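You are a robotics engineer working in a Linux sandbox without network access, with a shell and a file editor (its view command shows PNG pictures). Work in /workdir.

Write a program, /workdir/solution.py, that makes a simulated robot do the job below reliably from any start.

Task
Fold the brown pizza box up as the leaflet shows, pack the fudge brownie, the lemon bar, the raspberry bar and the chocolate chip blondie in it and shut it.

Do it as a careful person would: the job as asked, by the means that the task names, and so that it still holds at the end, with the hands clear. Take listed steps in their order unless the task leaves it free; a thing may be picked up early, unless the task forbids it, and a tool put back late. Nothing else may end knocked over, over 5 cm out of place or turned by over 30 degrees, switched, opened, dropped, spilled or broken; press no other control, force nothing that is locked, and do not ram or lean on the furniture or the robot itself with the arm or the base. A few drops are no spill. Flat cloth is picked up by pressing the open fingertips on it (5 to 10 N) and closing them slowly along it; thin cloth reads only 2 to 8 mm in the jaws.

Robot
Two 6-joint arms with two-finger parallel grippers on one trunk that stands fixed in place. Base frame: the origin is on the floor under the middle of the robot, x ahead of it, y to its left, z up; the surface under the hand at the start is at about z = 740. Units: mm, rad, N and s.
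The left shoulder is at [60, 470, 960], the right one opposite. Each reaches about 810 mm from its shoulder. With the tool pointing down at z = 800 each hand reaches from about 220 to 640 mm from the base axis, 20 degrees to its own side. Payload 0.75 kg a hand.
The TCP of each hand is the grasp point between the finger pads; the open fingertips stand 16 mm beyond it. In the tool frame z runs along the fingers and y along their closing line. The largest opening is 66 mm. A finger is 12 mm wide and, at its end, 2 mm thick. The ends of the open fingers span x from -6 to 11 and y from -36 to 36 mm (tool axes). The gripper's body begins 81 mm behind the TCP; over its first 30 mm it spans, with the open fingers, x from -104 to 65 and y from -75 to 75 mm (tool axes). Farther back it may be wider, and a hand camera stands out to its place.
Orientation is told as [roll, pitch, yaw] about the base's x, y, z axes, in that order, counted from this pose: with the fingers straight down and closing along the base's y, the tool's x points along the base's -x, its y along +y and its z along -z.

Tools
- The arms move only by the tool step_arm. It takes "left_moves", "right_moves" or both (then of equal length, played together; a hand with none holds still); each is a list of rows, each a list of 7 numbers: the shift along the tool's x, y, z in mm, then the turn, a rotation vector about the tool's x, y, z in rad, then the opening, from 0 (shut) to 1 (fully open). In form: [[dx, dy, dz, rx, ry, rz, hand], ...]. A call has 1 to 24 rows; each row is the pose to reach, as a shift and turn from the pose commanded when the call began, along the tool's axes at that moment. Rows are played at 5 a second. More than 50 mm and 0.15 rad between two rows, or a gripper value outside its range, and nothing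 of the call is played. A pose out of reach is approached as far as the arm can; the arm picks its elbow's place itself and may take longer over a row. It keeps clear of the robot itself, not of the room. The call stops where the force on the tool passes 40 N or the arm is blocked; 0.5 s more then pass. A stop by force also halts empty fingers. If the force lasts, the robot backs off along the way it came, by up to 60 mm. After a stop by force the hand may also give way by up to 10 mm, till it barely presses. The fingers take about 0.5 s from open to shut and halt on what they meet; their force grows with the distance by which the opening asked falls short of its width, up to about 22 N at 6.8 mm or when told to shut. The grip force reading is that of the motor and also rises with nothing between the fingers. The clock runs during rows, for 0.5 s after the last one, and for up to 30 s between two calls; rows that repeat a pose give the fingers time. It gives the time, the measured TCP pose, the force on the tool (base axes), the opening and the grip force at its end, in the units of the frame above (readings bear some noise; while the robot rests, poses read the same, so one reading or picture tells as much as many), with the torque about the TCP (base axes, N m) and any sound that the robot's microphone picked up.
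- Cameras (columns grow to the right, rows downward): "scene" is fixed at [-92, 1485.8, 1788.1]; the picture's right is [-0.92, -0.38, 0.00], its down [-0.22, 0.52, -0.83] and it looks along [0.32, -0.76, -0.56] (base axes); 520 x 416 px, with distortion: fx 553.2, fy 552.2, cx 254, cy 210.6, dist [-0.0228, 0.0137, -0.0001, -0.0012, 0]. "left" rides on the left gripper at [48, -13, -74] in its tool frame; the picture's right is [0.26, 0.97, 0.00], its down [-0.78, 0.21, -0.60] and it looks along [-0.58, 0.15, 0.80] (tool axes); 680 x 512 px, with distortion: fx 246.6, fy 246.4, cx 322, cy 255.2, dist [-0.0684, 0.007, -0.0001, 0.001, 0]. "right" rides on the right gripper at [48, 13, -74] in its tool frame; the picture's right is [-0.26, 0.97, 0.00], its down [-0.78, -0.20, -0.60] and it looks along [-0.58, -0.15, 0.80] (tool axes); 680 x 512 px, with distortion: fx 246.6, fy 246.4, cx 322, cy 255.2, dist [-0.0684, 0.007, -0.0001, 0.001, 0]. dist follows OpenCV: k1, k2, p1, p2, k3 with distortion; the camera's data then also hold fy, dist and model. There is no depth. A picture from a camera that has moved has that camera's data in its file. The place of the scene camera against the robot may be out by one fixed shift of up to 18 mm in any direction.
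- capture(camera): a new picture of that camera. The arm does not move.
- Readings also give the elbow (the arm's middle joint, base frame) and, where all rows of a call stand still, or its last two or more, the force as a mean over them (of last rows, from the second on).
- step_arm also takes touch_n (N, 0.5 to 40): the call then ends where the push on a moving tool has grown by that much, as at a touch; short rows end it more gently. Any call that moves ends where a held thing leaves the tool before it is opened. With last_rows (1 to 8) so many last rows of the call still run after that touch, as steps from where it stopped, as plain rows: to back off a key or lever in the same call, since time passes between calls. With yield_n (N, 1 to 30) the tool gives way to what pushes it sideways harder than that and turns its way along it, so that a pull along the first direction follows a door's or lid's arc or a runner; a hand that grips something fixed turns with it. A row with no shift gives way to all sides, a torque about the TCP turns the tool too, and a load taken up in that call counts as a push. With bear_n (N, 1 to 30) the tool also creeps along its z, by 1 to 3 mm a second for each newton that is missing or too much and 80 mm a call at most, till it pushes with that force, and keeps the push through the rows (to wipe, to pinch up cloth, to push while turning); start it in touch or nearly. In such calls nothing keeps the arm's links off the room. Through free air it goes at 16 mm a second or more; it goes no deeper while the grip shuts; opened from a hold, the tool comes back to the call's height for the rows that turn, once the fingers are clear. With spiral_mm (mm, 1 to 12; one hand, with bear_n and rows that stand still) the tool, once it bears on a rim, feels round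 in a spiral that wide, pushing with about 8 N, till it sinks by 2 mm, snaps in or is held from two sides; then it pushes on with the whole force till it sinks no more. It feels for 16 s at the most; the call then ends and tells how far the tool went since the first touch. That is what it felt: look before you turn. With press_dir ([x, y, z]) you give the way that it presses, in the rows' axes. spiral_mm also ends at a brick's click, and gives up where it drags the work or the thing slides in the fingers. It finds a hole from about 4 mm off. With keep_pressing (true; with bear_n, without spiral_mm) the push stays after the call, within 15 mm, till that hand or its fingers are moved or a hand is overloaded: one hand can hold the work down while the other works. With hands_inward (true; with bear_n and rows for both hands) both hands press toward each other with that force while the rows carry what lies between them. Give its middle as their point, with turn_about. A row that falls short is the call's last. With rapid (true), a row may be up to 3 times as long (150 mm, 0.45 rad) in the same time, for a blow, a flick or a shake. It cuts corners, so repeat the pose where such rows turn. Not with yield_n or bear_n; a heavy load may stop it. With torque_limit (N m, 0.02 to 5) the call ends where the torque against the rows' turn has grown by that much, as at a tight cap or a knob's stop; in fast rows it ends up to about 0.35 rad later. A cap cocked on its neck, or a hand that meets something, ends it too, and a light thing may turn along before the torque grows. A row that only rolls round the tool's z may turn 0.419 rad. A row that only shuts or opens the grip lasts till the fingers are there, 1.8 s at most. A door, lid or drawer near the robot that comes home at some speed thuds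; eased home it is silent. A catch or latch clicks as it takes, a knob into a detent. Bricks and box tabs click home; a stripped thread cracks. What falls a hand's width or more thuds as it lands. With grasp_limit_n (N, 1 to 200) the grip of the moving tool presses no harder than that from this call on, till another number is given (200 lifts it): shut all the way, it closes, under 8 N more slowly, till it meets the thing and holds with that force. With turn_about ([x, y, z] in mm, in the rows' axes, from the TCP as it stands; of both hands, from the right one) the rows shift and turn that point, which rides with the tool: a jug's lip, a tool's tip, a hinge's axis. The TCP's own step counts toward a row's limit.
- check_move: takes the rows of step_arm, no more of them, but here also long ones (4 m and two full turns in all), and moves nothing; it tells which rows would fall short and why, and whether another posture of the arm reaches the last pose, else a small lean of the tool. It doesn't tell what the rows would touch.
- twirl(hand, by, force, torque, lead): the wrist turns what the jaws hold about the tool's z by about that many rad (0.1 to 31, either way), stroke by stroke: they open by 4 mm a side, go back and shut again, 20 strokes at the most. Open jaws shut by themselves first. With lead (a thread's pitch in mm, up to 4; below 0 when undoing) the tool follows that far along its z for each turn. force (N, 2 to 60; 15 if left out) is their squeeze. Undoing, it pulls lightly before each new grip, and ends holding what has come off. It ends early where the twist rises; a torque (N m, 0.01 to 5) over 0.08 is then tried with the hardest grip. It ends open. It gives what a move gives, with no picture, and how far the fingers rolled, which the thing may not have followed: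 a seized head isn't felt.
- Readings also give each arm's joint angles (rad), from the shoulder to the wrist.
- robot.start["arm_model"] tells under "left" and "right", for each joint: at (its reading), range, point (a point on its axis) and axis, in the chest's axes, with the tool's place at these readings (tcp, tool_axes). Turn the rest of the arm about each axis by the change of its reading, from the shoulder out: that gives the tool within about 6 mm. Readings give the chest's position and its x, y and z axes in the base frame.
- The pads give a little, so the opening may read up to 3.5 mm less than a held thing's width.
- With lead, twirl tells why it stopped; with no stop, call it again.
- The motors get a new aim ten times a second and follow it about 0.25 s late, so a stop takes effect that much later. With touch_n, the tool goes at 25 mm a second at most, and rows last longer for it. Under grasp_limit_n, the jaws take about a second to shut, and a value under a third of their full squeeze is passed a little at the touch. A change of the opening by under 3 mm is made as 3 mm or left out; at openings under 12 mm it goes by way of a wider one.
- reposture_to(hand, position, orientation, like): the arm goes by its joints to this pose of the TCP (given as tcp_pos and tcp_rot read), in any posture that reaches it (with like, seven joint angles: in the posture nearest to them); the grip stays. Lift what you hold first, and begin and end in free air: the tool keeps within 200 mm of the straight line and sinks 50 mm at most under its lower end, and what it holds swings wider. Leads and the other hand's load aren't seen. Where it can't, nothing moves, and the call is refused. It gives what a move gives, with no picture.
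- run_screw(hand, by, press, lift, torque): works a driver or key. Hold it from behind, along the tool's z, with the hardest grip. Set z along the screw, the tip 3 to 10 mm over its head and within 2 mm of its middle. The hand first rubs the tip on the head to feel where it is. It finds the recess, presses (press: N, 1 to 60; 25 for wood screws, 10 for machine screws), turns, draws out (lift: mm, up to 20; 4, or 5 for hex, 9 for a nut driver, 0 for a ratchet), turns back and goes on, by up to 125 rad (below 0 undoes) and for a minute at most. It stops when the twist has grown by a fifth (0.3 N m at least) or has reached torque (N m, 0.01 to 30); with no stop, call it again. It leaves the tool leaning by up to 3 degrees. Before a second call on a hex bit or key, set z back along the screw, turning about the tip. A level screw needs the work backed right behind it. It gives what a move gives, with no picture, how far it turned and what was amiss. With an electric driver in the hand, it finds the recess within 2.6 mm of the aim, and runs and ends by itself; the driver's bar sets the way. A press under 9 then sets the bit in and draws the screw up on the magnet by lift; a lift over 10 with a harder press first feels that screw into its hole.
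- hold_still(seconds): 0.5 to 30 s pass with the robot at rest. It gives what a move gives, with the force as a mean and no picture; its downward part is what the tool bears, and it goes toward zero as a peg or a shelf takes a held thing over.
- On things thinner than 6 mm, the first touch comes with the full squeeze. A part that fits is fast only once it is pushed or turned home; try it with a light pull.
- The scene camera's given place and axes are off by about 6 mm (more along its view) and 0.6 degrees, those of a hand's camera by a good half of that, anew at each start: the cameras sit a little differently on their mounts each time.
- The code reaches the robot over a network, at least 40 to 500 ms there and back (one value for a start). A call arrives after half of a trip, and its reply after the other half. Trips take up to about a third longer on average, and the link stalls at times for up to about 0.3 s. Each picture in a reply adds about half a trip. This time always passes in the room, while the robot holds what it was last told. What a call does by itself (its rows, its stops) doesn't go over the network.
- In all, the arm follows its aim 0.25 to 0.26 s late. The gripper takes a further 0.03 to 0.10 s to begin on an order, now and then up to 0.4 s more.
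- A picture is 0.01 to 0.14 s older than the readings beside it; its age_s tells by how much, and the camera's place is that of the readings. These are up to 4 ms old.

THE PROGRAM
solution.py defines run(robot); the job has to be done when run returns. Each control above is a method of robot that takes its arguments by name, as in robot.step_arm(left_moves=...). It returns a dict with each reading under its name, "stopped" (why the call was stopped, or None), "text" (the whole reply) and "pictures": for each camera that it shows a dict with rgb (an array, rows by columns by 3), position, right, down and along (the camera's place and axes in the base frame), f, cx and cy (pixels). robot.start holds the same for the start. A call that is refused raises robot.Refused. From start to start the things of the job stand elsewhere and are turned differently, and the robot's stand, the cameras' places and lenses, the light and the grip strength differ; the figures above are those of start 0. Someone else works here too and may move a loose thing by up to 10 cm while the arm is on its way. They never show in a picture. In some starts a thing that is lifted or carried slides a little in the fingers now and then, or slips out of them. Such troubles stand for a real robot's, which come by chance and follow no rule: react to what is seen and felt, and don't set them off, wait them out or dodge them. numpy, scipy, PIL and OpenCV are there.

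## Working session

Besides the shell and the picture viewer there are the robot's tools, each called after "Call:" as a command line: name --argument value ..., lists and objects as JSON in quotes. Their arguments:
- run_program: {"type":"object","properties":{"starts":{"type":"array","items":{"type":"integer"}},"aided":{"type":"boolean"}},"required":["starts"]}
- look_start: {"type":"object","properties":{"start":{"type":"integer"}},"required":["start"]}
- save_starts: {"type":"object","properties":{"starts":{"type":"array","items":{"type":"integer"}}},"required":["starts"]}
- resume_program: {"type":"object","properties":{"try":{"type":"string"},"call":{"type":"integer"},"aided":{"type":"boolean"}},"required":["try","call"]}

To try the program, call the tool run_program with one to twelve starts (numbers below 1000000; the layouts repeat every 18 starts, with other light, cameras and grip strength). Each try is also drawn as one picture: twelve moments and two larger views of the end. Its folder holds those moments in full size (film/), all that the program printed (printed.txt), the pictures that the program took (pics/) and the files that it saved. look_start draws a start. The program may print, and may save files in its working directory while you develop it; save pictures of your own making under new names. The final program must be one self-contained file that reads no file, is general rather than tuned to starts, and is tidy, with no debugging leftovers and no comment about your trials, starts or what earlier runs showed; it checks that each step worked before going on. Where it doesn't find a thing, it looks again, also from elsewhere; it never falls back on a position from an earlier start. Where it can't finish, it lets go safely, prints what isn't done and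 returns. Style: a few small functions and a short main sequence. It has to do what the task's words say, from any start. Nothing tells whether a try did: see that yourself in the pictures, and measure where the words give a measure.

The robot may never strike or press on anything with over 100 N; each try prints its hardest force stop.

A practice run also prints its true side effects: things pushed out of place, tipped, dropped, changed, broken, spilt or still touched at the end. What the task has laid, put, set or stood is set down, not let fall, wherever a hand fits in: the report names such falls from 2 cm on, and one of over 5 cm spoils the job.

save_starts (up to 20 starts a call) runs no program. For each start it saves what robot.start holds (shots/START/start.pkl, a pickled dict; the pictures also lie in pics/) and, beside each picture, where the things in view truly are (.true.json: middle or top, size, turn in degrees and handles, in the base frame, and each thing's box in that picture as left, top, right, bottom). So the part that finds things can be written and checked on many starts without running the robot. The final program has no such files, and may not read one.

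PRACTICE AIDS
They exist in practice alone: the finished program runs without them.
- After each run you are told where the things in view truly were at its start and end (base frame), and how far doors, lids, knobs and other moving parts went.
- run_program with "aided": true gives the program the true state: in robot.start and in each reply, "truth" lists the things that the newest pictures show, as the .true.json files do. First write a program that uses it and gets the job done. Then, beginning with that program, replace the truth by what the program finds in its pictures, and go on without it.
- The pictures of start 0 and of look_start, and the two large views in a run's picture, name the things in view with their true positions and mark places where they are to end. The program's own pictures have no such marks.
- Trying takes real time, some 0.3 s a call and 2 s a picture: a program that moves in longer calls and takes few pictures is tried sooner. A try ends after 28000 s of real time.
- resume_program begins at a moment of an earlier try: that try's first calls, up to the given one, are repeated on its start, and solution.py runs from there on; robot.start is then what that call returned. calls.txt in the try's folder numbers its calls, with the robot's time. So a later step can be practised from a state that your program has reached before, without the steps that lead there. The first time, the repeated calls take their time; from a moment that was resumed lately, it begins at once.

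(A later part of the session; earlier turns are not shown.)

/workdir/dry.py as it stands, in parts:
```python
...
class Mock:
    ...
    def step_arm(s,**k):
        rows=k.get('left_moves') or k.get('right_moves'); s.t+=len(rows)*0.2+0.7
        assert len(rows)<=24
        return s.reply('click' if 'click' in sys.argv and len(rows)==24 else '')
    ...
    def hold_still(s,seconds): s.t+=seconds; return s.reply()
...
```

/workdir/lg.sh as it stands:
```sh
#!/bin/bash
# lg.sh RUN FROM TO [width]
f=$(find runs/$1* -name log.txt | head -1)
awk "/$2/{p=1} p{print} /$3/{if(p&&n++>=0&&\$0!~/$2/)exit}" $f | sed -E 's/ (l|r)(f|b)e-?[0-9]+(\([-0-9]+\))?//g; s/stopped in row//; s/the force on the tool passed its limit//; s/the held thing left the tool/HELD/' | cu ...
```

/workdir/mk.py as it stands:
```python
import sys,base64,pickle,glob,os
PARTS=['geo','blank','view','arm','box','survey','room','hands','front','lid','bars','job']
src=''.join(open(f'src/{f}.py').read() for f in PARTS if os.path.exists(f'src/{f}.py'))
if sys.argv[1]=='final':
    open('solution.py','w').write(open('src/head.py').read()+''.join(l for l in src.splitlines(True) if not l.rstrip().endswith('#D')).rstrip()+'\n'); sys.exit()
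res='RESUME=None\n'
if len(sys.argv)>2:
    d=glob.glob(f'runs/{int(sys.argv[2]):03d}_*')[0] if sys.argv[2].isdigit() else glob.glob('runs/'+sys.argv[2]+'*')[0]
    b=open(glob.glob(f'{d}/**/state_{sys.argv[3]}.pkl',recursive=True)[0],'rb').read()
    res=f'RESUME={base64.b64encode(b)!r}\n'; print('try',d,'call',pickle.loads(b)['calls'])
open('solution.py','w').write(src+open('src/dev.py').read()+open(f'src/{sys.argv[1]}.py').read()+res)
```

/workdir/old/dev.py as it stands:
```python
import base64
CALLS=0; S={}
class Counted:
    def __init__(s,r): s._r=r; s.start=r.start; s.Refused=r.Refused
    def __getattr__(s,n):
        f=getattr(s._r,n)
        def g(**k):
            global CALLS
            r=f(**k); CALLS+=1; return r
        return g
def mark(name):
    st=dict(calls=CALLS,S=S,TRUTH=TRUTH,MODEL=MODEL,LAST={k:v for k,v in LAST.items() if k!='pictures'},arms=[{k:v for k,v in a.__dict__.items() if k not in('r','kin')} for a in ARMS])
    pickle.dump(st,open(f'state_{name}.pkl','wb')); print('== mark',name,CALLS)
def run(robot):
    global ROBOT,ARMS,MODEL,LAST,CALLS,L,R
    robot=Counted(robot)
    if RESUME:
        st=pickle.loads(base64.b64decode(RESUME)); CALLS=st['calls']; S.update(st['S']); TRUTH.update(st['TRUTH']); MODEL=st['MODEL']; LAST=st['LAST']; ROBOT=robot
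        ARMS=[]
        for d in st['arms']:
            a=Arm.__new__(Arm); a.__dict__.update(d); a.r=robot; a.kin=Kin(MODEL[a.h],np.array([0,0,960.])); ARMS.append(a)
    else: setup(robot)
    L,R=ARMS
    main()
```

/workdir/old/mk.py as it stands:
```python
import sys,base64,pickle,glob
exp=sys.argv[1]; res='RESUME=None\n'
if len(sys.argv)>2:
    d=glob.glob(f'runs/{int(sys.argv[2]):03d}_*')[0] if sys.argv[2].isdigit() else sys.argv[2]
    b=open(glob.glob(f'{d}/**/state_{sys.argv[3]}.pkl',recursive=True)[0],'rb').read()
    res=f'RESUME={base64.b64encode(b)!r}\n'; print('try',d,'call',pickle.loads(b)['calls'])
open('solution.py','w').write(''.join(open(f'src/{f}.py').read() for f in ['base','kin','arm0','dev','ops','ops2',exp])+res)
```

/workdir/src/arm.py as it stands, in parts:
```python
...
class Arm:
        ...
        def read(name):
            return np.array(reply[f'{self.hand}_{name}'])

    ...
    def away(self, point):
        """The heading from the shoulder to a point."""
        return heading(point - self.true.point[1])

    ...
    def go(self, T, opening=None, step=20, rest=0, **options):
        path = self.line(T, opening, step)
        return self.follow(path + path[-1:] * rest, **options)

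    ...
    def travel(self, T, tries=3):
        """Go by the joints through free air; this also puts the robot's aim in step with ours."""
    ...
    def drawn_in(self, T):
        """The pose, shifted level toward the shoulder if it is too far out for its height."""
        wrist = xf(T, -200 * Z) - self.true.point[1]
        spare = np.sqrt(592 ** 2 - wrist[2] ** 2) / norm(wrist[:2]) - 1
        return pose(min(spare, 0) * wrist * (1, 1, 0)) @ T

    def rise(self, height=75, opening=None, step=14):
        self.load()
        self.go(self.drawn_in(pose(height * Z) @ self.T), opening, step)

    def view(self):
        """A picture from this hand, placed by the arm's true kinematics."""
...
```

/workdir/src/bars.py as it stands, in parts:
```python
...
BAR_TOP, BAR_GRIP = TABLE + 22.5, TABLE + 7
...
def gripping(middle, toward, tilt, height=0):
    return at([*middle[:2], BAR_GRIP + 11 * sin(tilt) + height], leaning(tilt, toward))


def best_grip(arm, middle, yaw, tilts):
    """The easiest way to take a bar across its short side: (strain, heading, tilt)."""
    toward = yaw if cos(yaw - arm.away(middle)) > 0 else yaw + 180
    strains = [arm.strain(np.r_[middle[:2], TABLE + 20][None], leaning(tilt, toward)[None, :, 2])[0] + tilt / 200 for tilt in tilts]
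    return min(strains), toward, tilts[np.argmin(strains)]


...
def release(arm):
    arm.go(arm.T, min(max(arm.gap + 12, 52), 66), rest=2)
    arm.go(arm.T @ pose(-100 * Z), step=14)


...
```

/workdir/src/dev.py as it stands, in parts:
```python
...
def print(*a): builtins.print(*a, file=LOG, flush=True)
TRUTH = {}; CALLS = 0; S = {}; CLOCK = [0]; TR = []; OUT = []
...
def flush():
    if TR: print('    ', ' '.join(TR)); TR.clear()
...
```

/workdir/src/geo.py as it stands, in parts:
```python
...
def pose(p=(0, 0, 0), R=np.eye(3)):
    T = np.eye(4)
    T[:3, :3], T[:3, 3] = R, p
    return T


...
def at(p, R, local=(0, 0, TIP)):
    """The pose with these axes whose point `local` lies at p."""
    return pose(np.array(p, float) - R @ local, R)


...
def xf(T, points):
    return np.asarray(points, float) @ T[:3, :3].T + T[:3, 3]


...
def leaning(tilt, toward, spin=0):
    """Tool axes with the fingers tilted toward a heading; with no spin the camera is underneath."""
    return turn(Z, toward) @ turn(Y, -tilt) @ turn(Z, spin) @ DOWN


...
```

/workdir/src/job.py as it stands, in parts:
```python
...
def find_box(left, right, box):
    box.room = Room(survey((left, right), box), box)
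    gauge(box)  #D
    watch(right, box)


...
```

```bash
cd /workdir; cat > src/e4.py <<'E'
PATIENCE = 1
def where(name):
    t = TRUTH[name]; return xf(inv(S['gauge']), np.array(t['centre'], float)) * (1, 1, 0) + BAR_TOP * Z, t['yaw'] + 90
def main():
    find_box(L, R, box)
    rb = R.robot
    def rep(tag, r, t):
        TR.append('%s>%.1f/%.1f%s(%.1f)' % (tag, r['right_finger_gap'], r['right_grasp_force'], '!' if r['stopped'] else '', CLOCK[0] - t))
        if r['stopped'] and not S.get('shown'): S['shown'] = 1; print(r['text'])
    def jaw(gaps, dz=0, quiet=False, **k):
        t = CLOCK[0]; gaps = np.atleast_1d(gaps)
        r = rb.step_arm(right_moves=[[0, 0, dz * (i % 2 == 0 and i < len(gaps) - 1), 0, 0, 0, float(g) / 66] for i, g in enumerate(gaps)], **k)
        if not quiet: rep(f'{gaps[-1]:g}', r, t)
    def hold():
        t = CLOCK[0]; rep('h', rb.hold_still(seconds=0.6), t)
    V = dict(a=lambda: (jaw([43.6] * 2), jaw([40.4] * 4), hold(), jaw([40.4] * 2)),
             b=lambda: (jaw(40.4), hold(), jaw([40.4] * 2)),
             c=lambda: (jaw([43.6] * 2), jaw([40.4] * 2, dz=-1.5), hold(), jaw([40.4] * 2)),
             d=lambda: (jaw([40.4] * 4, dz=-1.5), hold(), jaw([40.4] * 2)),
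             e=lambda: (jaw([40.4], grasp_limit_n=1), hold(), jaw([40.4] * 2)),
             f=lambda: (jaw([40.4], grasp_limit_n=8), hold(), jaw([40.4] * 2)))
    for name, count in (('lemon bar', 5), ('fudge brownie', 2)):
        R.travel(R.drawn_in(at((500, -140, 1000), leaning(32, R.away(np.array((500, -140, 1000))), 160)))); R.go(R.T, 66, grasp_limit_n=200); R.view()
        middle = where(name)[0]; strain, toward, tilt = best_grip(R, *where(name), (20, 26, 32, 38))
        T = gripping(middle, toward, tilt, 2)
        print(name); R.travel(gripping(middle, toward, tilt, 40) @ pose(-85 * Z)); R.go(T @ pose(-30 * Z), 64); R.go(T, step=6)
        for v, f in V.items():
            for _ in range(count):
                TR.append(v + ':'); jaw([48, 48], quiet=True, grasp_limit_n=200); f(); flush()
            jaw([56, 56], quiet=True, grasp_limit_n=200); R.opening = 56; R.travel(T)
        release(R); R.rise(60); flush()
E
python mk.py e4 && ./lg.sh 121_start26 "mark raise_lid" XXX 300 | head -70
```

```text
== mark raise_lid 1006 1757s
   spot [324. -36. 740.] 20 -0.2
   plan 0.2 8.0 [450. 140.] 10 -1
1009 1762s  [434 120] 9 sh0.91 err [ 0.5 -0. ] -0.1 to90(83) in90(96) ba37 li14(17) fl62 le89 lw83 ri89 rw88
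     wall<18,19,1,1>[g2 F-2 le92,lbe88]
1020 1776s  [451 139] 9 sh0.84 err [ 0.5 -0.7] -0.8 to90(83) in90(96) ba36 li16 fl61 le91 lw82(84) ri89 rw87
1032 1790s  [453 140] 10 sh0.90 err [1.9 0.1] -0.4 to90(83) in90(96)
rough raspberry bar 0.34 [ 440.  -302.   762.5]
     fud(545,-269,24 0.87/0.88 e-2,-2,2 z754) lem(518,-199,22 0.89/0.86 e-1,-1,0 z754) chi(416,-238,18 0.89/0.87 e-1,-0,2 z754)
1044 1802s  [453 139] 9 sh0.90 err [ 2.  -0.5] -0.5 to90(83) in90(96)
   R grip chocolate chip blondie 2.5 18.5 20
   spot [316. -40. 742.] 20 0.7
     fud(545,-269,23 0.85/0.84 e-2,-2,0 z754) lem(518,-198,22 0.79/0.80 e-1,-0,0 z754) ras(443,-308,22 0.90/0.76 e-1,0,2 z754) chi(416,-237,18 0.84/0.89 e-1,1,2 z754) chi(417,-238,18 0.85/0.95 e-0,-0,2 z754) grip41.0/3.4[g41 F0 ] carry[g41 F2 ] chi(311,-43,20 0.89/0.88 e-2,-2,0 z750) grip41.0/3.2[g4
1089 1871s  [451 140] 9 sh0.83 err [ 1.4 -0.4] -0.7 to90(83) in90(96)
   R grip lemon bar 0.1 21.5 20
   spot [308. -40. 742.] 20 1.1
     fud(545,-269,26 0.85/0.89 e-2,-2,2 z754) lem(518,-198,22 0.89/0.83 e-1,-0,0 z754) ras(442,-309,20 0.87/0.76 e-2,-1,1 z754) chi(494,108,100 0.82/0.87 e1,0,2 z753) lem(519,-198,23 0.90/0.89 e-0,-0,2 z754) grip41.0/4.2[g41 F0 ] carry[g41 F1 ] lem(304,-41,18 0.90/0.84 e-2,-1,-0 z750) grip41.2/4.0[g
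1134 1941s  [452 139] 9 sh0.84 err [ 1.9 -0.6] -0.5 to90(83) in90(96)
     fud(544,-270,24 0.89/0.89 e-3,-3,2 z754) lem(427,100,112 0.60/0.33 e5,5,14 z753) ras(443,-308,18 0.90/0.74 e-1,0,-0 z754) chi(494,108,100 0.87/0.87 e1,0,2 z753)
1146 1952s  [451 140] 9 sh0.86 err [ 1.5 -0.5] -0.6 to90(83) in90(96)
   R grip raspberry bar 4.1 18.5 38
   spot [308. -40. 742.] 20 1.1
     fud(545,-269,26 0.84/0.86 e-2,-2,2 z754) lem(423,94,98 0.90/0.82 e1,-1,0 z753) ras(442,-308,18 0.90/0.76 e-2,0,-0 z754) chi(494,108,98 0.85/0.89 e1,0,0 z753) ras(443,-308,20 0.84/0.84 e-1,0,1 z754)
Trouble: the right hand cannot reach [ 416. -318.  790.].
   ! 1153 ["right hand out of reach, : row 2 (row 2: the arm can't take that pose from this posture; short by 6.0 mm and 0.0 rad)"]
   spot [428.  44. 740.] 20 0.2
   plan 0.6 86.8 [430. 220.] 9 -1
1160 1975s  [450 139] 9 sh0.87 err [ 0.2 -0.6] -0.8 to90(83) in90(96)
     wall<-16,77,-2,0>[g2 F-0 ]
1171 1991s  [433 218] 8 sh0.88 err [0.9 0.1] -0.1 to90(83) in90(96) le91
1183 2005s  [434 218] 8 sh0.78 err [1.5 0.3] 0.2 to90(83) in90(96)
rough raspberry bar 0.34 [ 438.  -298.   762.5]
     fud(544,-269,24 0.88/0.88 e-3,-2,2 z754) lem(404,173,97 0.91/0.82 e1,1,0 z753) chi(475,184,97 0.80/0.90 e0,1,0 z753)
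1195 2017s  [434 218] 8 sh0.88 err [2.1 0.4] 0.3 to90(83) in90(96)
   R grip raspberry bar 4.2 18.5 38
   spot [324. -32. 742.] 20 -0.2
     fud(545,-270,24 0.85/0.84 e-2,-3,2 z754) lem(404,173,97 0.91/0.80 e1,1,0 z753) ras(443,-308,18 0.89/0.76 e-1,0,-0 z754) chi(475,184,98 0.87/0.87 e0,1,2 z753) ras(443,-308,20 0.85/0.84 e-1,0,1 z754)
Trouble: the right hand cannot reach [ 416. -318.  790.].
   ! 1202 ["right hand out of reach, : row 2 (row 2: the arm can't take that pose from this posture; short by 8.0 mm and 0.017 rad)"]
```

Call:
run_program --starts '[19,32]' --aided true

```text
start 19: the program ran to its end; ended at 334 s after 267 calls; force stops 0; side effects: none; picture: runs/122_start19/film.png
truly, at the start (base frame, mm): brown pizza box middle [425.0, 275.0, 741.0], turned -5.0 degrees; fudge brownie middle [373.0, -20.0, 754.0], turned -100.0 degrees; brown pizza box inside top [425.0, 277.0, 743.0], turned -5.0 degrees; lemon bar middle [356.0, -93.0, 754.0], turned -102.0 degrees; raspberry bar middle [480.0, -46.0, 754.0], turned -104.0 degrees; chocolate chip blondie middle [463.0, -119.0, 754.0], turned -106.0 degrees; brown pizza box left side middle [307.0, 287.0, 741.0], turned to 0.0 degrees (shut 90.0, open 0.0); brown pizza box left front ear middle [296.0, 165.0, 741.0], turned to -0.0 degrees (shut 90.0, open 0.0); brown pizza box front wall middle [413.0, 153.0, 741.0], turned to -0.0 degrees (shut 90.0, open 0.0); brown pizza box wall top middle [410.0, 123.0, 741.0], turned to -0.0 degrees (shut 90.0, open 0.0); brown pizza box inner wall middle [408.0, 94.0, 741.0], turned to -0.0 degrees (shut 90.0, open 0.0); brown pizza box left back ear middle [319.0, 409.0, 741.0], turned to 0.0 degrees (shut 90.0, open 0.0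); brown pizza box back wall middle [437.0, 398.0, 741.0], turned to -0.0 degrees (shut 90.0, open 0.0); brown pizza box right side middle [543.0, 264.0, 741.0], turned to 0.0 degrees (shut 90.0, open 0.0); brown pizza box right front ear middle [531.0, 142.0, 741.0], turned to -0.0 degrees (shut 90.0, open 0.0); small baking sheet middle [418.0, -69.0, 746.0], turned -103.0 degrees
truly, at the end (base frame, mm): brown pizza box middle [425.0, 275.0, 741.0], turned -5.0 degrees; fudge brownie middle [376.0, -18.0, 754.0], turned -101.0 degrees; brown pizza box inside top [425.0, 277.0, 743.0], turned -5.0 degrees; lemon bar middle [363.0, -91.0, 754.0], turned -103.0 degrees; raspberry bar middle [480.0, -46.0, 754.0], turned -104.0 degrees; chocolate chip blondie middle [463.0, -119.0, 754.0], turned -106.0 degrees; small baking sheet middle [418.0, -69.0, 746.0], turned -103.0 degrees; brown pizza box inner wall middle [408.0, 94.0, 741.0], turned to -0.0 degrees (shut 90.0, open 0.0); brown pizza box wall top middle [410.0, 123.0, 741.0], turned to -0.0 degrees (shut 90.0, open 0.0); brown pizza box left front ear middle [296.0, 165.0, 741.0], turned to -0.0 degrees (shut 90.0, open 0.0); brown pizza box front wall middle [413.0, 153.0, 741.0], turned to -0.0 degrees (shut 90.0, open 0.0); brown pizza box right front ear middle [531.0, 142.0, 741.0], turned to -0.0 degrees (shut 90.0, open 0.0); brown pizza box left lid wing middle [341.0, 529.0, 741.0], turned to 0.0 degrees (shut 90.0, open 0.0); brown pizza box lid middle [448.0, 516.0, 741.0], turned to 0.0 degrees (shut 90.0, open 0.0); air vent middle [360.0, -295.0, 751.0], turned -90.0 degrees; brown pizza box left back ear middle [319.0, 409.0, 741.0], turned to 0.0 degrees (shut 90.0, open 0.0)
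truly, parts that move: brown pizza box left side turns from 90 (shut) to 0 (open) degrees: 0 at the start, 0 to 0 on the way, 0 at the end; brown pizza box left front ear turns from 90 (shut) to 0 (open) degrees: -0 at the start, -0 to -0 on the way, -0 at the end; brown pizza box front wall turns from 90 (shut) to 0 (open) degrees: -0 at the start, -0 to -0 on the way, -0 at the end; brown pizza box wall top turns from 90 (shut) to 0 (open) degrees: -0 at the start, -0 to -0 on the way, -0 at the end; brown pizza box inner wall turns from 90 (shut) to 0 (open) degrees: -0 at the start, -0 to -0 on the way, -0 at the end; brown pizza box left back ear turns from 90 (shut) to 0 (open) degrees: 0 at the start, 0 to 0 on the way, 0 at the end; brown pizza box back wall turns from 90 (shut) to 0 (open) degrees: -0 at the start, -0 to -0 on the way, -0 at the end; brown pizza box right side turns from 90 (shut) to 0 (open) degrees: 0 at the start, 0 to 0 on the way, 0 at the end

start 32: the program ran to its end; ended at 298 s after 267 calls; force stops 0; side effects: none; picture: runs/122_start32/film.png
truly, at the start (base frame, mm): brown pizza box middle [397.0, 294.0, 741.0], turned -14.0 degrees; fudge brownie middle [370.0, -104.0, 754.0], turned -6.0 degrees; brown pizza box inside top [397.0, 296.0, 743.0], turned -14.0 degrees; lemon bar middle [445.0, -115.0, 754.0], turned -8.0 degrees; raspberry bar middle [387.0, 5.0, 754.0], turned -10.0 degrees; chocolate chip blondie middle [461.0, -7.0, 754.0], turned -12.0 degrees; brown pizza box front wall middle [366.0, 175.0, 741.0], turned to -0.0 degrees (shut 90.0, open 0.0); brown pizza box wall top middle [358.0, 146.0, 741.0], turned to -0.0 degrees (shut 90.0, open 0.0); brown pizza box left front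 ear middle [252.0, 205.0, 741.0], turned to -0.0 degrees (shut 90.0, open 0.0); brown pizza box left side middle [282.0, 324.0, 741.0], turned to 0.0 degrees (shut 90.0, open 0.0); brown pizza box inner wall middle [351.0, 117.0, 741.0], turned to -0.0 degrees (shut 90.0, open 0.0); brown pizza box right front ear middle [480.0, 146.0, 741.0], turned to -0.0 degrees (shut 90.0, open 0.0); brown pizza box right side middle [511.0, 265.0, 741.0], turned to 0.0 degrees (shut 90.0, open 0.0); small baking sheet middle [416.0, -55.0, 746.0], turned -9.0 degrees; brown pizza box back wall middle [427.0, 414.0, 741.0], turned to -0.0 degrees (shut 90.0, open 0.0); air vent middle [360.0, -245.0, 751.0], turned -90.0 degrees
truly, at the end (base frame, mm): brown pizza box middle [397.0, 294.0, 741.0], turned -14.0 degrees; fudge brownie middle [367.0, -103.0, 754.0], turned -6.0 degrees; brown pizza box inside top [397.0, 296.0, 743.0], turned -14.0 degrees; lemon bar middle [442.0, -114.0, 754.0], turned -8.0 degrees; raspberry bar middle [387.0, 5.0, 754.0], turned -10.0 degrees; chocolate chip blondie middle [461.0, -6.0, 754.0], turned -12.0 degrees; air vent middle [360.0, -245.0, 751.0], turned -90.0 degrees; small baking sheet middle [416.0, -55.0, 746.0], turned -9.0 degrees; bottle collar middle [450.0, -245.0, 752.0], turned -90.0 degrees; handle ring middle [275.0, -300.0, 757.0], turned -90.0 degrees; bottle nipple middle [350.0, -330.0, 758.0], turned -90.0 degrees; training bottle middle [435.0, -340.0, 789.0], turned -90.0 degrees; travel cap middle [535.0, -260.0, 761.0], turned -90.0 degrees; brown pizza box left lid wing middle [353.0, 558.0, 741.0], turned to 0.0 degrees (shut 90.0, open 0.0); brown pizza box inner wall middle [351.0, 117.0, 741.0], turned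 to -0.0 degrees (shut 90.0, open 0.0); name band middle [535.0, -355.0, 749.0], turned -90.0 degrees
truly, parts that move: brown pizza box front wall turns from 90 (shut) to 0 (open) degrees: -0 at the start, -0 to -0 on the way, -0 at the end; brown pizza box wall top turns from 90 (shut) to 0 (open) degrees: -0 at the start, -0 to -0 on the way, -0 at the end; brown pizza box left front ear turns from 90 (shut) to 0 (open) degrees: -0 at the start, -0 to -0 on the way, -0 at the end; brown pizza box left side turns from 90 (shut) to 0 (open) degrees: 0 at the start, 0 to 0 on the way, 0 at the end; brown pizza box inner wall turns from 90 (shut) to 0 (open) degrees: -0 at the start, -0 to -0 on the way, -0 at the end; brown pizza box right front ear turns from 90 (shut) to 0 (open) degrees: -0 at the start, -0 to -0 on the way, -0 at the end; brown pizza box right side turns from 90 (shut) to 0 (open) degrees: 0 at the start, 0 to 0 on the way, 0 at the end; brown pizza box back wall turns from 90 (shut) to 0 (open) degrees: -0 at the start, -0 to -0 on the way, -0 at the end
```

```bash
cd /workdir; for s in 19 32; do echo "=== $s"; grep -v "^   !\|^left_\|^right_\|^chest\|^time" runs/122_start$s/log.txt | cut -c1-200; done
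```

```text
=== 19
misfit [1.1 3.3 2.1 2.9 2.3 2.8 2.1 0.8 1.1 3.  0.9]
gauge [-0.7 -4.1  0.   0.   0.  -0.1]
lemon bar
     a: 43.6>44.0/0.4(1.1) 40.4>41.2/3.2(1.9) h>41.2/3.1(1.3) 40.4>41.2/3.8(1.1)
right joints allow a turn about the tool's z of: [1.396, -4.538]
stopped in row 4 (right hand): the held thing left the tool; the commanded pose is now the measured one
     a: 43.6>43.2/0.0(1.3) 40.4>39.0/18.9!(1.3) h>39.0/18.8(1.3) 40.4>39.0/18.7(1.1)
     a: 43.6>44.0/0.0(1.1) 40.4>41.2/2.9(1.5) h>41.2/3.2(1.3) 40.4>41.2/3.2(1.0)
     a: 43.6>43.2/0.1(1.0) 40.4>39.0/19.2!(1.5) h>39.0/19.3(1.2) 40.4>39.0/18.9(1.1)
     a: 43.6>44.0/0.1(1.2) 40.4>39.0/18.6!(1.6) h>39.0/19.4(1.3) 40.4>39.0/19.0(1.0)
     b: 40.4>40.5/1.7(1.1) h>39.0/19.1(1.3) 40.4>39.0/19.2!(1.0)
     b: 40.4>39.0/18.9!(1.6) h>39.0/19.1(1.2) 40.4>39.0/18.9(1.1)
     b: 40.4>39.0/19.3!(1.6) h>39.0/19.0(1.3) 40.4>39.0/19.0(1.0)
     b: 40.4>41.2/3.6(2.0) h>41.2/3.4(1.3) 40.4>41.2/3.0(1.0)
     b: 40.4>39.0/18.4!(1.3) h>39.0/18.4(1.3) 40.4>39.0/18.3(1.1)
     c: 43.6>44.0/0.0(1.3) 40.4>41.2/3.3(1.0) h>41.2/3.5(1.3) 40.4>41.2/2.7(1.0)
     c: 43.6>43.2/0.0(1.2) 40.4>39.0/18.9!(2.0) h>39.0/19.0(1.3) 40.4>39.0/18.8(1.1)
     c: 43.6>44.0/0.1(1.1) 40.4>41.2/3.0(1.0) h>41.2/2.8(1.3) 40.4>41.2/3.3(1.1)
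     c: 43.6>43.2/0.1(1.1) 40.4>39.0/18.7!(1.3) h>39.0/18.9(1.3) 40.4>39.0/18.2(1.0)
     c: 43.6>44.0/0.0(1.3) 40.4>41.2/2.9(1.0) h>41.2/3.3(1.3) 40.4>41.2/3.6(1.1)
     d: 40.4>39.0/18.7!(1.3) h>39.0/19.1(1.3) 40.4>39.0/17.9(1.0)
     d: 40.4>41.2/3.5(1.4) h>41.2/3.0(1.3) 40.4>41.2/2.5(1.1)
     d: 40.4>39.0/18.6!(1.5) h>39.0/19.0(1.3) 40.4>39.0/19.5(1.0)
     d: 40.4>39.0/18.7!(1.6) h>39.0/18.7(1.3) 40.4>39.0/19.3(1.1)
     d: 40.4>39.0/18.6!(1.6) h>39.0/19.3(1.3) 40.4>39.0/18.3(1.3)
     e: 40.4>40.8/12.2(1.3) h>39.0/18.9(1.2) 40.4>39.0/19.3!(1.1)
     e: 40.4>41.5/1.3(1.0) h>41.5/1.8(1.3) 40.4>41.5/1.8(1.1)
     e: 40.4>41.2/3.4(1.0) h>39.0/18.9(1.3) 40.4>39.0/18.7!(0.5)
     e: 40.4>41.5/1.4(1.1) h>41.5/1.5(1.3) 40.4>41.5/2.2(1.1)
     e: 40.4>41.5/1.5(1.1) h>41.5/2.0(1.2) 40.4>41.5/2.0(1.1)
     f: 40.4>41.5/4.2(1.3) h>41.0/3.5(1.2) 40.4>41.0/3.3(1.1)
     f: 40.4>41.0/4.9(1.0) h>39.0/18.4(1.3) 40.4>39.0/19.0!(0.5)
     f: 40.4>41.0/4.0(1.1) h>41.0/4.5(1.2) 40.4>41.0/4.5(1.1)
     f: 40.4>41.0/4.2(1.1) h>41.0/4.3(1.3) 40.4>41.0/3.9(1.0)
     f: 40.4>42.8/0.1(1.0) h>39.0/18.3(1.3) 40.4>39.0/18.9(1.1)
fudge brownie
     a: 43.6>44.0/0.4(1.2) 40.4>40.5/0.4(1.5) h>40.5/0.9(1.3) 40.4>40.5/1.7(1.1)
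     a: 43.6>43.5/0.1(1.1) 40.4>40.8/0.7(2.0) h>40.8/1.1(1.2) 40.4>40.8/1.1(1.0)
     b: 40.4>40.5/0.0!(1.1) h>40.8/1.1(1.3) 40.4>40.8/0.7(1.0)
     b: 40.4>41.0/0.8(1.8) h>40.8/0.2(1.2) 40.4>40.5/1.1(1.6)
     c: 43.6>43.5/0.3(1.1) 40.4>40.8/0.9(1.6) h>41.0/1.1(1.2) 40.4>41.0/1.2(1.1)
     c: 43.6>44.0/0.2(1.3) 40.4>40.5/0.5(1.6) h>40.8/0.8(1.2) 40.4>40.8/1.5(1.1)
     d: 40.4>40.8/1.0(1.9) h>40.8/1.0(1.3) 40.4>40.8/1.1(1.1)
     d: 40.4>40.5/0.1!(1.2) h>40.8/0.6(1.2) 40.4>40.8/0.3(1.1)
     e: 40.4>41.2/1.1(1.0) h>40.0/0.1(1.3) 40.4>40.5/1.7!(0.5)
     e: 40.4>41.0/0.8(1.1) h>40.8/0.7(1.2) 40.4>40.8/0.5(1.1)
     f: 40.4>39.8/1.8!(1.3) h>39.8/2.0(1.3) 40.4>39.8/1.4(1.1)
     f: 40.4>42.0/0.1(1.1) h>42.0/0.1(1.2) 40.4>42.0/0.5(1.1)
=== 32
misfit [1.6 2.1 2.4 2.1 3.  4.5 2.4 0.4 0.9 3.1 0.8]
gauge [4.3 1.3 0.  0.  0.  0.3]
lemon bar
     a: 43.6>43.9/0.0(1.0) 40.4>41.4/3.4(1.4) h>41.4/3.2(1.1) 40.4>41.4/3.2(1.0)
right joints allow a turn about the tool's z of: [4.014, -1.92]
stopped in row 4 (right hand): the held thing left the tool; the commanded pose is now the measured one
     a: 43.6>43.5/0.0(1.0) 40.4>39.1/19.7!(1.9) h>39.1/20.3(1.1) 40.4>39.1/19.9(1.0)
     a: 43.6>43.2/0.0(1.4) 40.4>41.4/2.6(1.3) h>41.4/3.0(1.2) 40.4>41.4/2.7(1.0)
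     a: 43.6>43.5/0.0(1.0) 40.4>41.2/2.9!(1.4) h>41.4/2.7(1.2) 40.4>41.4/2.7(1.0)
     a: 43.6>43.5/0.2(1.0) 40.4>39.1/19.9!(1.4) h>39.1/20.2(1.2) 40.4>39.1/19.9(0.9)
     b: 40.4>41.4/3.4(1.0) h>41.4/3.3(1.1) 40.4>41.4/2.7(1.0)
     b: 40.4>41.2/3.0!(1.6) h>41.4/3.1(1.1) 40.4>41.4/3.4(1.0)
     b: 40.4>40.7/8.6(0.8) h>39.1/20.7(1.1) 40.4>39.1/20.2!(0.4)
     b: 40.4>41.4/2.5(1.0) h>41.4/2.4(1.1) 40.4>41.4/2.9(1.0)
     b: 40.4>40.7/8.3(0.8) h>39.1/19.4(1.1) 40.4>39.1/20.4!(0.5)
     c: 43.6>43.2/0.1(1.2) 40.4>41.4/2.8(1.0) h>41.4/3.0(1.1) 40.4>41.4/2.8(0.9)
     c: 43.6>43.5/0.1(1.2) 40.4>39.1/20.1!(1.9) h>39.1/20.1(1.2) 40.4>39.1/20.4(0.9)
     c: 43.6>43.2/0.2(1.1) 40.4>41.4/3.2(1.0) h>41.4/3.0(1.1) 40.4>41.4/2.8(1.0)
     c: 43.6>43.5/0.1(0.9) 40.4>41.2/2.6!(1.4) h>41.4/2.5(1.2) 40.4>41.4/3.2(0.9)
     c: 43.6>43.5/0.2(1.2) 40.4>39.1/20.2!(1.4) h>39.1/20.3(1.2) 40.4>39.1/20.3(0.9)
     d: 40.4>41.4/3.3(1.4) h>41.4/3.0(1.1) 40.4>41.4/2.6(1.0)
     d: 40.4>39.1/20.2!(1.5) h>39.1/20.1(1.1) 40.4>39.1/19.9(1.0)
     d: 40.4>41.4/2.7(1.4) h>41.4/2.9(1.1) 40.4>41.4/3.0(1.0)
     d: 40.4>41.2/1.2!(1.4) h>39.1/20.1(1.1) 40.4>39.1/20.3(1.0)
     d: 40.4>41.4/2.5(1.3) h>41.4/3.0(1.2) 40.4>41.4/3.5(0.9)
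     e: 40.4>41.9/0.6(1.2) h>41.9/1.2(1.1) 40.4>41.9/0.8(1.0)
     e: 40.4>41.6/1.8(1.0) h>41.6/1.7(1.1) 40.4>41.6/2.0(1.0)
     e: 40.4>41.6/2.2(0.9) h>41.6/2.1(1.2) 40.4>41.6/2.1(0.9)
     e: 40.4>41.4/2.6(0.9) h>41.4/2.4(1.2) 40.4>41.4/2.4(0.9)
     e: 40.4>41.4/2.2(1.1) h>41.4/2.5(1.2) 40.4>41.4/2.3(1.0)
     f: 40.4>41.2/4.7(1.0) h>41.2/5.0(1.1) 40.4>41.2/4.8(1.0)
     f: 40.4>41.4/2.8(1.1) h>41.4/2.7(1.2) 40.4>41.4/3.0(0.9)
     f: 40.4>43.0/0.1(0.9) h>41.4/3.7(1.2) 40.4>41.4/3.5(0.9)
     f: 40.4>42.6/0.1(1.0) h>41.2/4.3(1.1) 40.4>41.2/3.8(1.0)
     f: 40.4>42.1/0.0(1.0) h>41.2/4.1(1.2) 40.4>41.2/4.6(1.0)
fudge brownie
     a: 43.6>43.9/0.0(1.2) 40.4>40.5/1.0!(1.1) h>40.5/0.6(1.2) 40.4>40.5/1.5(0.9)
     a: 43.6>43.5/0.1(1.2) 40.4>40.7/0.8(1.5) h>40.7/1.1(1.2) 40.4>40.7/1.1(0.9)
     b: 40.4>40.7/0.8(1.7) h>40.7/0.8(1.1) 40.4>40.7/1.1(1.0)
     b: 40.4>35.6/11.5(0.8) h>40.7/0.7(1.1) 40.4>40.7/0.4(1.0)
     c: 43.6>43.7/0.0(1.1) 40.4>40.5/0.7(1.5) h>40.7/0.6(1.2) 40.4>40.7/0.5(0.9)
     c: 43.6>43.7/0.1(0.9) 40.4>39.6/2.3(1.0) h>39.3/1.7(1.1) 40.4>39.3/1.7(1.0)
     d: 40.4>40.5/0.1!(1.0) h>40.7/1.2(1.2) 40.4>40.7/0.7(0.9)
     d: 40.4>40.7/0.7(1.8) h>40.7/1.0(1.2) 40.4>40.7/1.7(0.9)
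     e: 40.4>41.2/0.8(1.0) h>40.9/0.6(1.1) 40.4>40.9/0.1(1.0)
     e: 40.4>41.4/1.1(1.0) h>40.5/0.8(1.2) 40.4>40.5/1.4!(0.4)
     f: 40.4>40.0/1.4!(1.9) h>40.0/1.6(1.2) 40.4>40.0/1.4(0.9)
     f: 40.4>42.1/0.1(1.3) h>42.1/0.3(1.2) 40.4>42.1/0.1(0.9)
```

```bash
cd /workdir; python - <<'E'
s = open('src/e4.py').read()
a = s.index("    V = dict("); b = s.index("        R.travel(R.drawn_in")
s = s[:a] + '''    def lift():
        t = CLOCK[0]; g = S['g'] / 66
        rep('L', rb.step_arm(right_moves=[[0, 0, -z, 0, 0, 0, g] for z in (8, 16, 24, 24, 16, 8, 3, 0)]), t)
    def grip(g, limit, rows=5):
        S['g'] = g; jaw([g] * rows, grasp_limit_n=limit); hold(); lift()
    V = dict(g=lambda: grip(0, 3), i=lambda: grip(39, 200), k=lambda: grip(37, 3), h=lambda: grip(0, 4.5), j=lambda: grip(38, 200))
    for name, count in (('raspberry bar', 4), ('fudge brownie', 2), ('lemon bar', 2)):
''' + s[b:]
s = s.replace("jaw([48, 48], quiet=True, grasp_limit_n=200); f(); flush()", "jaw([50, 50], quiet=True, grasp_limit_n=200); f(); flush(); jaw([56, 56], quiet=True, grasp_limit_n=200); R.opening = 56; R.travel(T)")
s = s.replace("            jaw([56, 56], quiet=True, grasp_limit_n=200); R.opening = 56; R.travel(T)\n        release", "        release")
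s = s.replace("if r['stopped'] and not S.get('shown'): S['shown'] = 1; print(r['text'])", "pass")
open('src/e4.py', 'w').write(s)
E
python mk.py e4; tail -22 src/e4.py; ./lg.sh 121_start28 "mark pack_bars" XXX 420 | head -60
```

```text
        pass
    def jaw(gaps, dz=0, quiet=False, **k):
        t = CLOCK[0]; gaps = np.atleast_1d(gaps)
        r = rb.step_arm(right_moves=[[0, 0, dz * (i % 2 == 0 and i < len(gaps) - 1), 0, 0, 0, float(g) / 66] for i, g in enumerate(gaps)], **k)
        if not quiet: rep(f'{gaps[-1]:g}', r, t)
    def hold():
        t = CLOCK[0]; rep('h', rb.hold_still(seconds=0.6), t)
    def lift():
        t = CLOCK[0]; g = S['g'] / 66
        rep('L', rb.step_arm(right_moves=[[0, 0, -z, 0, 0, 0, g] for z in (8, 16, 24, 24, 16, 8, 3, 0)]), t)
    def grip(g, limit, rows=5):
        S['g'] = g; jaw([g] * rows, grasp_limit_n=limit); hold(); lift()
    V = dict(g=lambda: grip(0, 3), i=lambda: grip(39, 200), k=lambda: grip(37, 3), h=lambda: grip(0, 4.5), j=lambda: grip(38, 200))
    for name, count in (('raspberry bar', 4), ('fudge brownie', 2), ('lemon bar', 2)):
        R.travel(R.drawn_in(at((500, -140, 1000), leaning(32, R.away(np.array((500, -140, 1000))), 160)))); R.go(R.T, 66, grasp_limit_n=200); R.view()
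        middle = where(name)[0]; strain, toward, tilt = best_grip(R, *where(name), (20, 26, 32, 38))
        T = gripping(middle, toward, tilt, 2)
        print(name); R.travel(gripping(middle, toward, tilt, 40) @ pose(-85 * Z)); R.go(T @ pose(-30 * Z), 64); R.go(T, step=6)
        for v, f in V.items():
            for _ in range(count):
                TR.append(v + ':'); jaw([50, 50], quiet=True, grasp_limit_n=200); f(); flush(); jaw([56, 56], quiet=True, grasp_limit_n=200); R.opening = 56; R.travel(T)
        release(R); R.rise(60); flush()
== mark pack_bars 1238 2044s
   plan 0.6 107.5 [420. 200.] 0 -1
1243 2052s  [473 169] 14 sh0.91 err [0.9 0.4] 0.4 to90(78) in90(101) lw79(89)
     wall<-48,30,-14,0>[g2 F-2 ]
1254 2067s  [425 199] -0 sh0.88 err [ 0.4 -0.1] -0.1 to89(78) in90(101) le90 lw79(89)
1259 2074s  [424 200] -0 sh0.76 err [0.2 0.4] -0.2 to90(78) in90(101) le92 lw79(89)
== mark ready 1259 2074s
    [(308, (90, 54, 55)), (300, (90, 55, 55)), (296, (90, 54, 105)), (291, (90, 55, 105)), (289, (90, 56, 55)), (285, (90, 56, 105)), (280, (90, 57, 105))]
    [(278, (90, 54, 55)), (269, (90, 54, 105)), (266, (90, 55, 55)), (264, (90, 55, 105)), (258, (90, 56, 105)), (258, (90, 56, 55)), (253, (90, 57, 105))]
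    [(265, (90, 54, 55)), (260, (90, 54, 105)), (255, (90, 55, 105)), (255, (90, 55, 55)), (249, (90, 56, 105)), (249, (90, 56, 55)), (244, (90, 57, 105))]
     s<5,-4,-1,0>[g57 F12 li39,ba91,lbe91,rbe91] s[g58 F22,rbe93] s[g58 F28,rbe95] s[g58 F26,rbe99] tipped[g58 F26,rbe101] caught<1,-4,0,0>[g66 F1 ] s[g58 F20 ] s[g58 F20 ] s[g59 F26 ] s[g59 F28 ] bent[g54 F3 ] s[g58 F28,rbe104] s[g58 F32,rbe107] s[g58 F31,rbe111] in[g59 F1 ] s<-2,-9,0,0>[g58 F16 lw82,lbe102,rbe102] s[g58 F21 ] s[g58 F20 ] s[g58 F17 ] tipped<5,5,2,0>[g57 F21 ] caught<-1,-5,0,0>[g66 F1,rbe96] s<-1,-3,
   ! 1326 [' 2 (left hand):  at 41 N ; ']
     s<3,-1,0,0>[g56 F3,rbe104]
   ! 1327 [' 3 (left hand):  at 45 N ; ']
     s<3,-2,1,0>[g57 F4 ]
   ! 1328 [' 3 (left hand):  at 48 N ; ']
     s[g57 F5,rbe106]
   ! 1329 [' 3 (left hand):  at 55 N ; ']
     s[g57 F2,rbe102]
   ! 1330 [' 3 (left hand):  at 51 N ; ']
     s[g57 F4,rbe105] down[g24 F-1 ]
   ! 1331 [' 3 (left hand):  at 52 N ; ']
     off[g23 F2,rbe100] press<0,-9,0,0>[g0 F6 li26,ba88,lbe90,rbe90] eased[g0 F-3 li23,ba42,lbe88]
1347 2234s  [452 161] 3 sh0.73 err [1. 1.] 0.1 to90(77) in90(102) ba85(42) li92(19) fl81(60) le91
    [(1170, (40, 40, 10)), (1109, (40, 40, 35)), (1070, (40, 48, 10)), (1030, (50, 40, 10)), (1028, (40, 40, 60)), (988, (40, 48, 35)), (954, (40, 48, 60))]
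   plan 0.2 3.1 [440. 180.] 0 -1
1352 2240s  [452 160] 3 sh0.85 err [ 0.7 -0.1] 0.1 to90(77) in90(102) ba35(42) li27(19) fl-3(60) le90
     wall<-10,17,-4,0>[g2 F-1 ]
1363 2254s  [442 178] -1 sh0.87 err [1.2 0.4] -0.4 to90(77) in90(102) ba39 li21(18) fl-6(60) le90
1368 2260s  [442 178] -1 sh0.81 err [1.  0.7] -0.3 to90(77) in90(102) ba42 li19 fl-11(60) le92
== mark ready 1368 2260s
    [(309, (90, 54, 55)), (302, (90, 55, 55)), (296, (90, 54, 105)), (291, (90, 56, 55)), (291, (90, 55, 105)), (286, (90, 56, 105)), (280, (90, 57, 105))]
    [(286, (90, 54, 55)), (278, (90, 55, 55)), (274, (90, 54, 105)), (269, (90, 55, 105)), (267, (90, 56, 55)), (264, (90, 56, 105)), (259, (90, 57, 105))]
    [(197, (90, 54, 105)), (197, (90, 54, 55)), (192, (90, 55, 105)), (192, (90, 55, 55)), (186, (90, 56, 105)), (186, (90, 56, 55)), (180, (90, 57, 105))]
     s<5,-4,-1,0>[g57 F12 li40,ba91,lbe91,rbe91] s[g58 F19 ] s[g58 F24,rbe94] s[g58 F25,rbe98] tipped[g58 F24,rbe99] caught<1,-4,0,0>[g66 F1 ] s<1,-3,1,0>[g58 F16 ] s[g58 F18 ] s[g58 F19 ] s[g59 F23 ] bent[g55 F2 ] s[g58 F26 ] s[g58 F28,rbe106] s[g57 F26,rbe112] in[g59 F1 ] s<-3,-11,0,0>[g58 F11,rbe99] s[g58 F17,rbe97] s[g58 F15 ] s[g58 F14 ] tipped<6,6,2,0>[g57 F18,rbe100] caught<0,-7,1,0>[g66 F2 lw71,lbe92,rbe92] s
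1456 2421s LOST [442 178] -1 sh0.42>0.42>0.42 err [-18.  121.7] -4.3 to90(82) in90(98) ba85(44) li80(20) fl80(59) le92 lw79(71)
1459 2427s LOST [442 178] -1 sh0.51>0.51>0.51 err [-18.  121.7] -4.3 to90(82) in90(98) ba85(44) li80(20) fl80(59) le92 lw79(71)
1462 2432s LOST [442 178] -1 sh0.49>0.49>0.49 err [-18.  121.7] -4.3 to90(82) in90(98) ba85(44) li80(20) fl80(59) le92 lw79(71)
Trouble: the box is not where it can be seen.
1473 2448s LOST [442 178] -1 sh0.40>0.40>0.40 err [-18.  121.7] -4.3 to90(82) in90(98) ba85(44) li80(20) fl80(59) le92 lw79(71)
1476 2453s LOST [442 178] -1 sh0.36>0.54>0.54 err [-18.  121.7] -4.3 to90(82) in90(98) ba85(44) li80(20) fl80(59) le92 lw79(71)
1479 2458s LOST [442 178] -1 sh0.51>0.51>0.51 err [-18.  121.7] -4.3 to90(82) in90(98) ba85(44) li80(20) fl80(59) le92 lw79(71)
Trouble: the box is not where it can be seen.
```

```bash
cd /workdir; cat src/lid.py
```

```text
# ---------------------------------------------------------------- the back wall and the lid
PIN = leaning(70, 60)
PINNED = np.array([-91.4, -35, 54.5])
FRONT_TIP = (0, -30.5, TIP)


def lid_point(back, lid, along, flap=0, on_flap=0):
    """A point just off the outside of the lid, or of its flap, for these crease angles."""
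    last = back + lid + flap
    return np.r_[0, along_chain(96.7, [(53, back), (along, back + lid), (on_flap, last), (1.5, last - 90)])]


def pitched(tilt):
    """Tool axes with the fingers one above the other, leaning toward the lid, or the front for a tilt below 0."""
    return axes([0, sin(tilt), -cos(tilt)], Y)


def lid_needs(left, right):
    return [(right, PINNED, PIN[:, 2]), (right, (0, -76, 52), pitched(52)[:, 2]), (right, (0, -88, 72), pitched(66)[:, 2]),
            (left, (-30, 240, 20), -Z), (left, (40, -40, 10), -Z)]


def pin_wall(right, box):
    """Hold the box down by the top of its left wall, with the side of the shut fingers."""
    def over(height):
        return box.base @ at(PINNED + height * Z, PIN, (15, 0, 0))

    right.go(right.T, 0)
    right.travel(over(70) @ pose(-40 * Z))
    right.go(over(8), step=14)
    right.go(over(0), step=3)
    for weight in (8, 15, 18):
        right.press([(over(-1), 0)] * 3, -weight * Z, (15, 0, 0))
    trace(right, 'pin')  #D


def lift_by_wing(left, box):
    """Lift the lid by its left wing, which breaks the back crease."""
    def holding(back, height=0):
        point = along_chain(96.7, [(143, back), (29, back + 90)])
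        return box.base @ at([-85.6, *point] + height * Z, turn(X, back / 2) @ axes(-Z, X), (0, 0, 8))

    left.go(left.T, 40)
    left.travel(holding(0, 80))
    left.go(holding(0), step=12)
    left.go(holding(0), 0, rest=6, grasp_limit_n=8)
    left.follow([(holding(back), 0) for back in steps(0, 72, 18)])
    trace(left, 'lifted')  #D
    left.robot.hold_still(seconds=10)
    left.follow([(holding(back), 0) for back in steps(72, 36, 9)])
    left.go(left.T, 26, rest=2)
    left.go(left.T @ pose(-80 * Z), step=14)
    box.expect('back', 22, 12)
    box.expect('lid', 0, 3)


def push_lid(left, box):
    """Push the lid's far edge over till the back wall stands and the lid's crease gives."""
    def behind(back, lid):
        edge = lid_point(back, lid, 183)
        return box.base @ at(edge + (0, max(9, 2.5 - 22 * cos(back + lid) / sin(back + lid)), -22), pitched(0))

    def sweep(*keys):
        for start, end in zip(keys, keys[1:]):
            left.follow([(behind(*key), 0) for key in steps(start, end, 14)])
            trace(left, f'b{end[0]}')  #D

    first = box['back'], box['lid']
    ready = pose(45 * box.base[:3, 1]) @ behind(*first)
    left.rise(TABLE + 300 - left.T[2, 3], 0, 40)
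    left.travel(pose((TABLE + 300 - ready[2, 3]) * Z) @ ready)
    left.go(ready)
    sweep(first, (60, 4), (90, 10), (90, 38))
    left.robot.hold_still(seconds=10)
    sweep((90, 38), (80, 15), (32, 10))
    left.rise(150)
    box.expect('back', 42, 10)
    box.expect('lid', 17, 8)


def raise_lid(left, right, box):
    """Fold the back wall and the lid up as far as they stay by themselves."""
    for _ in range(3):
        make_room(left, box, lid_needs(left, right))
        look(left, box, [-40, 120, 0], -X, 150)
        pin_wall(right, box)
        if box['back'] < 15:
            lift_by_wing(left, box)
            look(left, box, [0, 130, 0], -X, 230)
        if box['back'] > 15:
            push_lid(left, box)
        let_up(right)
        watch(right, box)
        look(left, box, [0, 0, 0], -Y, 240)
        if box['back'] > 29:
            return
    raise Trouble('the back wall does not stay up')


def astride(box, back, lid):
    """The left jaws over the lid's crease, one fingertip on the lid and the other behind the back wall."""
    tilt = np.interp(back + lid, (60, 118, 140, 156, 170, 180), (58, 50, 44, 36, 27, 22))
    return box.base @ at(lid_point(back, lid, 50), pitched(-tilt), FRONT_TIP), 57


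def prongs(box, y, z, before=44, below=53):
    """The right jaws from the front, the upper fingertip at (y, z) and the lower one so far before and below it."""
    tilt, gap = heading((before, below)), np.hypot(before, below) - 3
    return box.base @ at([0, y, z], pitched(tilt), (2, gap / 2 + 3, TIP)), gap


def poke(box, y, z):
    """The shut right fingers from the front."""
    return box.base @ at([0, y, z], pitched(52)), 0


def steer(paths):
    """Play the hands' paths pose by pose, and keep them at their true heights under load."""
    for poses in zip(*paths.values()):
        play({arm: [goal] * 2 for arm, goal in zip(paths, poses)})
        for arm in paths:
            arm.trim_height()
        trace(arm, 's')  #D


def likeliest(views, box, states):
    """Of these angles for back wall, lid and flap, take those that best explain where the pictures show card."""
    def cover(state):
        for name, angle in zip(('back', 'lid', 'flap'), state):
            box.expect(name, angle, 7)
        frames = BLANK.frames(box.base, box.angles)
        return sum(view.cover(frames) * norm(view.T[:3, 3] - box.base[:3, 3]) ** 2 for view in views)

    print('   ', sorted([(round(cover(s) / 1e7), s) for s in states], reverse=True)[:7])  #D
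    best = max(states, key=cover)
    cover(best)
    return best


def tip_lid(left, right, box):
    """Tip the lid most of the way over with the left hand, while the right one keeps the box from sliding."""
    right.travel(poke(box, -150, 110)[0])
    right.go(*poke(box, -125, 42))
    right.go(*poke(box, -101, 42), step=8)
    away, first = box.base[:3, 1], (box['back'], box['lid'])
    start, gap = astride(box, *first)
    left.rise(TABLE + 320 - left.T[2, 3], gap, 40)
    left.travel(pose(box.point(0, 330, 320), start[:3, :3]))
    left.go(pose(100 * away + 70 * Z) @ start, step=30)
    left.go(pose(15 * away) @ start, step=14)
    keys = [first, *[(back, max(lid, first[1])) for back, lid in ((70, 22), (90, 28), (90, 55))]]
    for start, end in zip(keys, keys[1:]):
        left.follow([astride(box, *key) for key in steps(start, end, 8)])


def bend_flap(left, right, box, slope, lead):
    """Catch the flap with the upper right fingertip, and bend it in till the lower one meets the front wall.
    The left hand backs the box, and holds the lid down by so many degrees more than usual."""
    def on_flap(lid, flap=slope):
        return lid_point(90, lid, 182, flap, 31)[1:]

    def squeeze(force):
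        left.load(-force * box.base[:3, 1] - 4 * Z, FRONT_TIP)
        right.load(force * box.base[:3, 1])

    squeeze(0)
    steer({left: [astride(box, 90, lid + lead) for lid in (57, 59, 60, 60)]})
    right.go(*poke(box, -100, 42), step=8)
    trace(left, 'tipped')  #D
    right.go(*poke(box, -150, 60), step=14)
    right.go(*prongs(box, *on_flap(48) + (-70, 10)))
    right.go(*prongs(box, *on_flap(48)), step=14)
    right.follow([prongs(box, *on_flap(lid)) for lid in steps(48, 67, 10)])
    trace(right, 'caught')  #D
    squeeze(4)
    steer({right: [prongs(box, *on_flap(67.5, flap), *apart) for flap, *apart in steps((slope, 44, 53), (85, 21, 54), 4)],
           left: [astride(box, 90, lid + lead) for lid in steps(59, 63, 4)]})
    trace(right, 'bent')  #D
    for y, force, lid in ((-80, 7, 64), (-77, 10, 65.5), (-76, 13, 66)):
        squeeze(force)
        steer({right: [prongs(box, y, 95, 21, 56)], left: [astride(box, 90, lid + lead)]})
    trace(right, 'in')  #D


def tuck_flap(left, right, box):
    """Bend the flap in, try again where the fingertip has slipped over its crease or its edge, and take it down inside."""
    slope, lead = np.clip(box['flap'], 45, 66), 0
    for tries_left in (2, 1, 0):
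        bend_flap(left, right, box, slope, lead)
        lid = likeliest([right.view()], box, [(90, lid, flap) for lid in range(54, 82) for flap in (55, 105)])[1]
        if 63 < lid < 75 or not tries_left:
            break
        lead += np.clip(67 - lid, -5, 6)
        left.load(-4 * Z, FRONT_TIP)
        right.load()
        right.go(*prongs(box, -165, 100, 30, 50), step=10)
        right.go(*poke(box, -150, 45))
    keys = steps((67, -76, 95, 21), (81, -80.5, 60, 16.5), 6)
    steer({right: [prongs(box, y, z, before, z - 40) for _, y, z, before in keys],
           left: [astride(box, 90, lid + lead) for lid, *_ in keys]})
    trace(right, 'down')  #D
    left.load(-4 * Z, FRONT_TIP)
    right.load()
    play({right: [prongs(box, y, z, 16.5, 22) for y, z in steps((-82, 62), (-110, 71), 7)],
          left: [astride(box, 90, lid + lead) for lid in steps(81, 84, 7)]})
    trace(right, 'off')  #D
    right.go(*prongs(box, -165, 80, 30, 30), step=14)


def press_lid(left, right, box):
    """Press the lid's front home and hold it there till the creases have set."""
    right.go(*poke(box, -135, 125))
    right.go(*poke(box, -72, 110))
    right.go(*poke(box, -72, 56), step=6)
    right.press([poke(box, -72, 51)] * 3, -3 * Z)
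    trace(right, 'press')  #D
    right.robot.hold_still(seconds=25)
    left.load()
    left.go(left.T @ pose(-50 * Z), 66, step=6)
    left.rise(190)
    right.load()
    right.go(*poke(box, -72, 64), step=2)
    trace(right, 'eased')  #D
    right.go(*poke(box, -150, 160))


def is_shut(left, right, box):
    """Whether the lid stays down when left alone."""
    watch(right, box)
    left.robot.hold_still(seconds=10)
    for name, angle, spread in (('back', 85, 12), ('lid', 80, 30), ('flap', 80, 15)):
        box.expect(name, angle, spread)
    look(left, box, [0, -30, 0], -Y, 275)
    shut, ajar = (90, 91, 87), (88, 80, 90)
    sprung = [(back, lid, flap) for back in range(40, 91, 10) for lid in range(40, 81, 8) for flap in (10, 35, 60)]
    return likeliest([left.view(), right.view()], box, [shut, ajar] + sprung) == shut


def close_box(left, right, box):
    """Shut the lid, and see that it stays shut with its flap inside."""
    for _ in range(3):
        make_room(left, box, lid_needs(left, right)[1:])
        watch(right, box)
        look(left, box, [0, -30, 0], -Y, 275)
        mark('ready')  #D
        tip_lid(left, right, box)
        tuck_flap(left, right, box)
        press_lid(left, right, box)
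        if is_shut(left, right, box):
            return
    raise Trouble('the lid does not stay shut')


def fold_lid_flaps(left, right, box):
    """Crease the lid's wings and flap while it still lies flat; the flap less, so that it will wedge the lid shut."""
    for side in ('right', 'left'):
        crease(left, box, side + ' wing', 45, 85, 152)
    crease(left, box, 'flap', 46, 48, 118)
```

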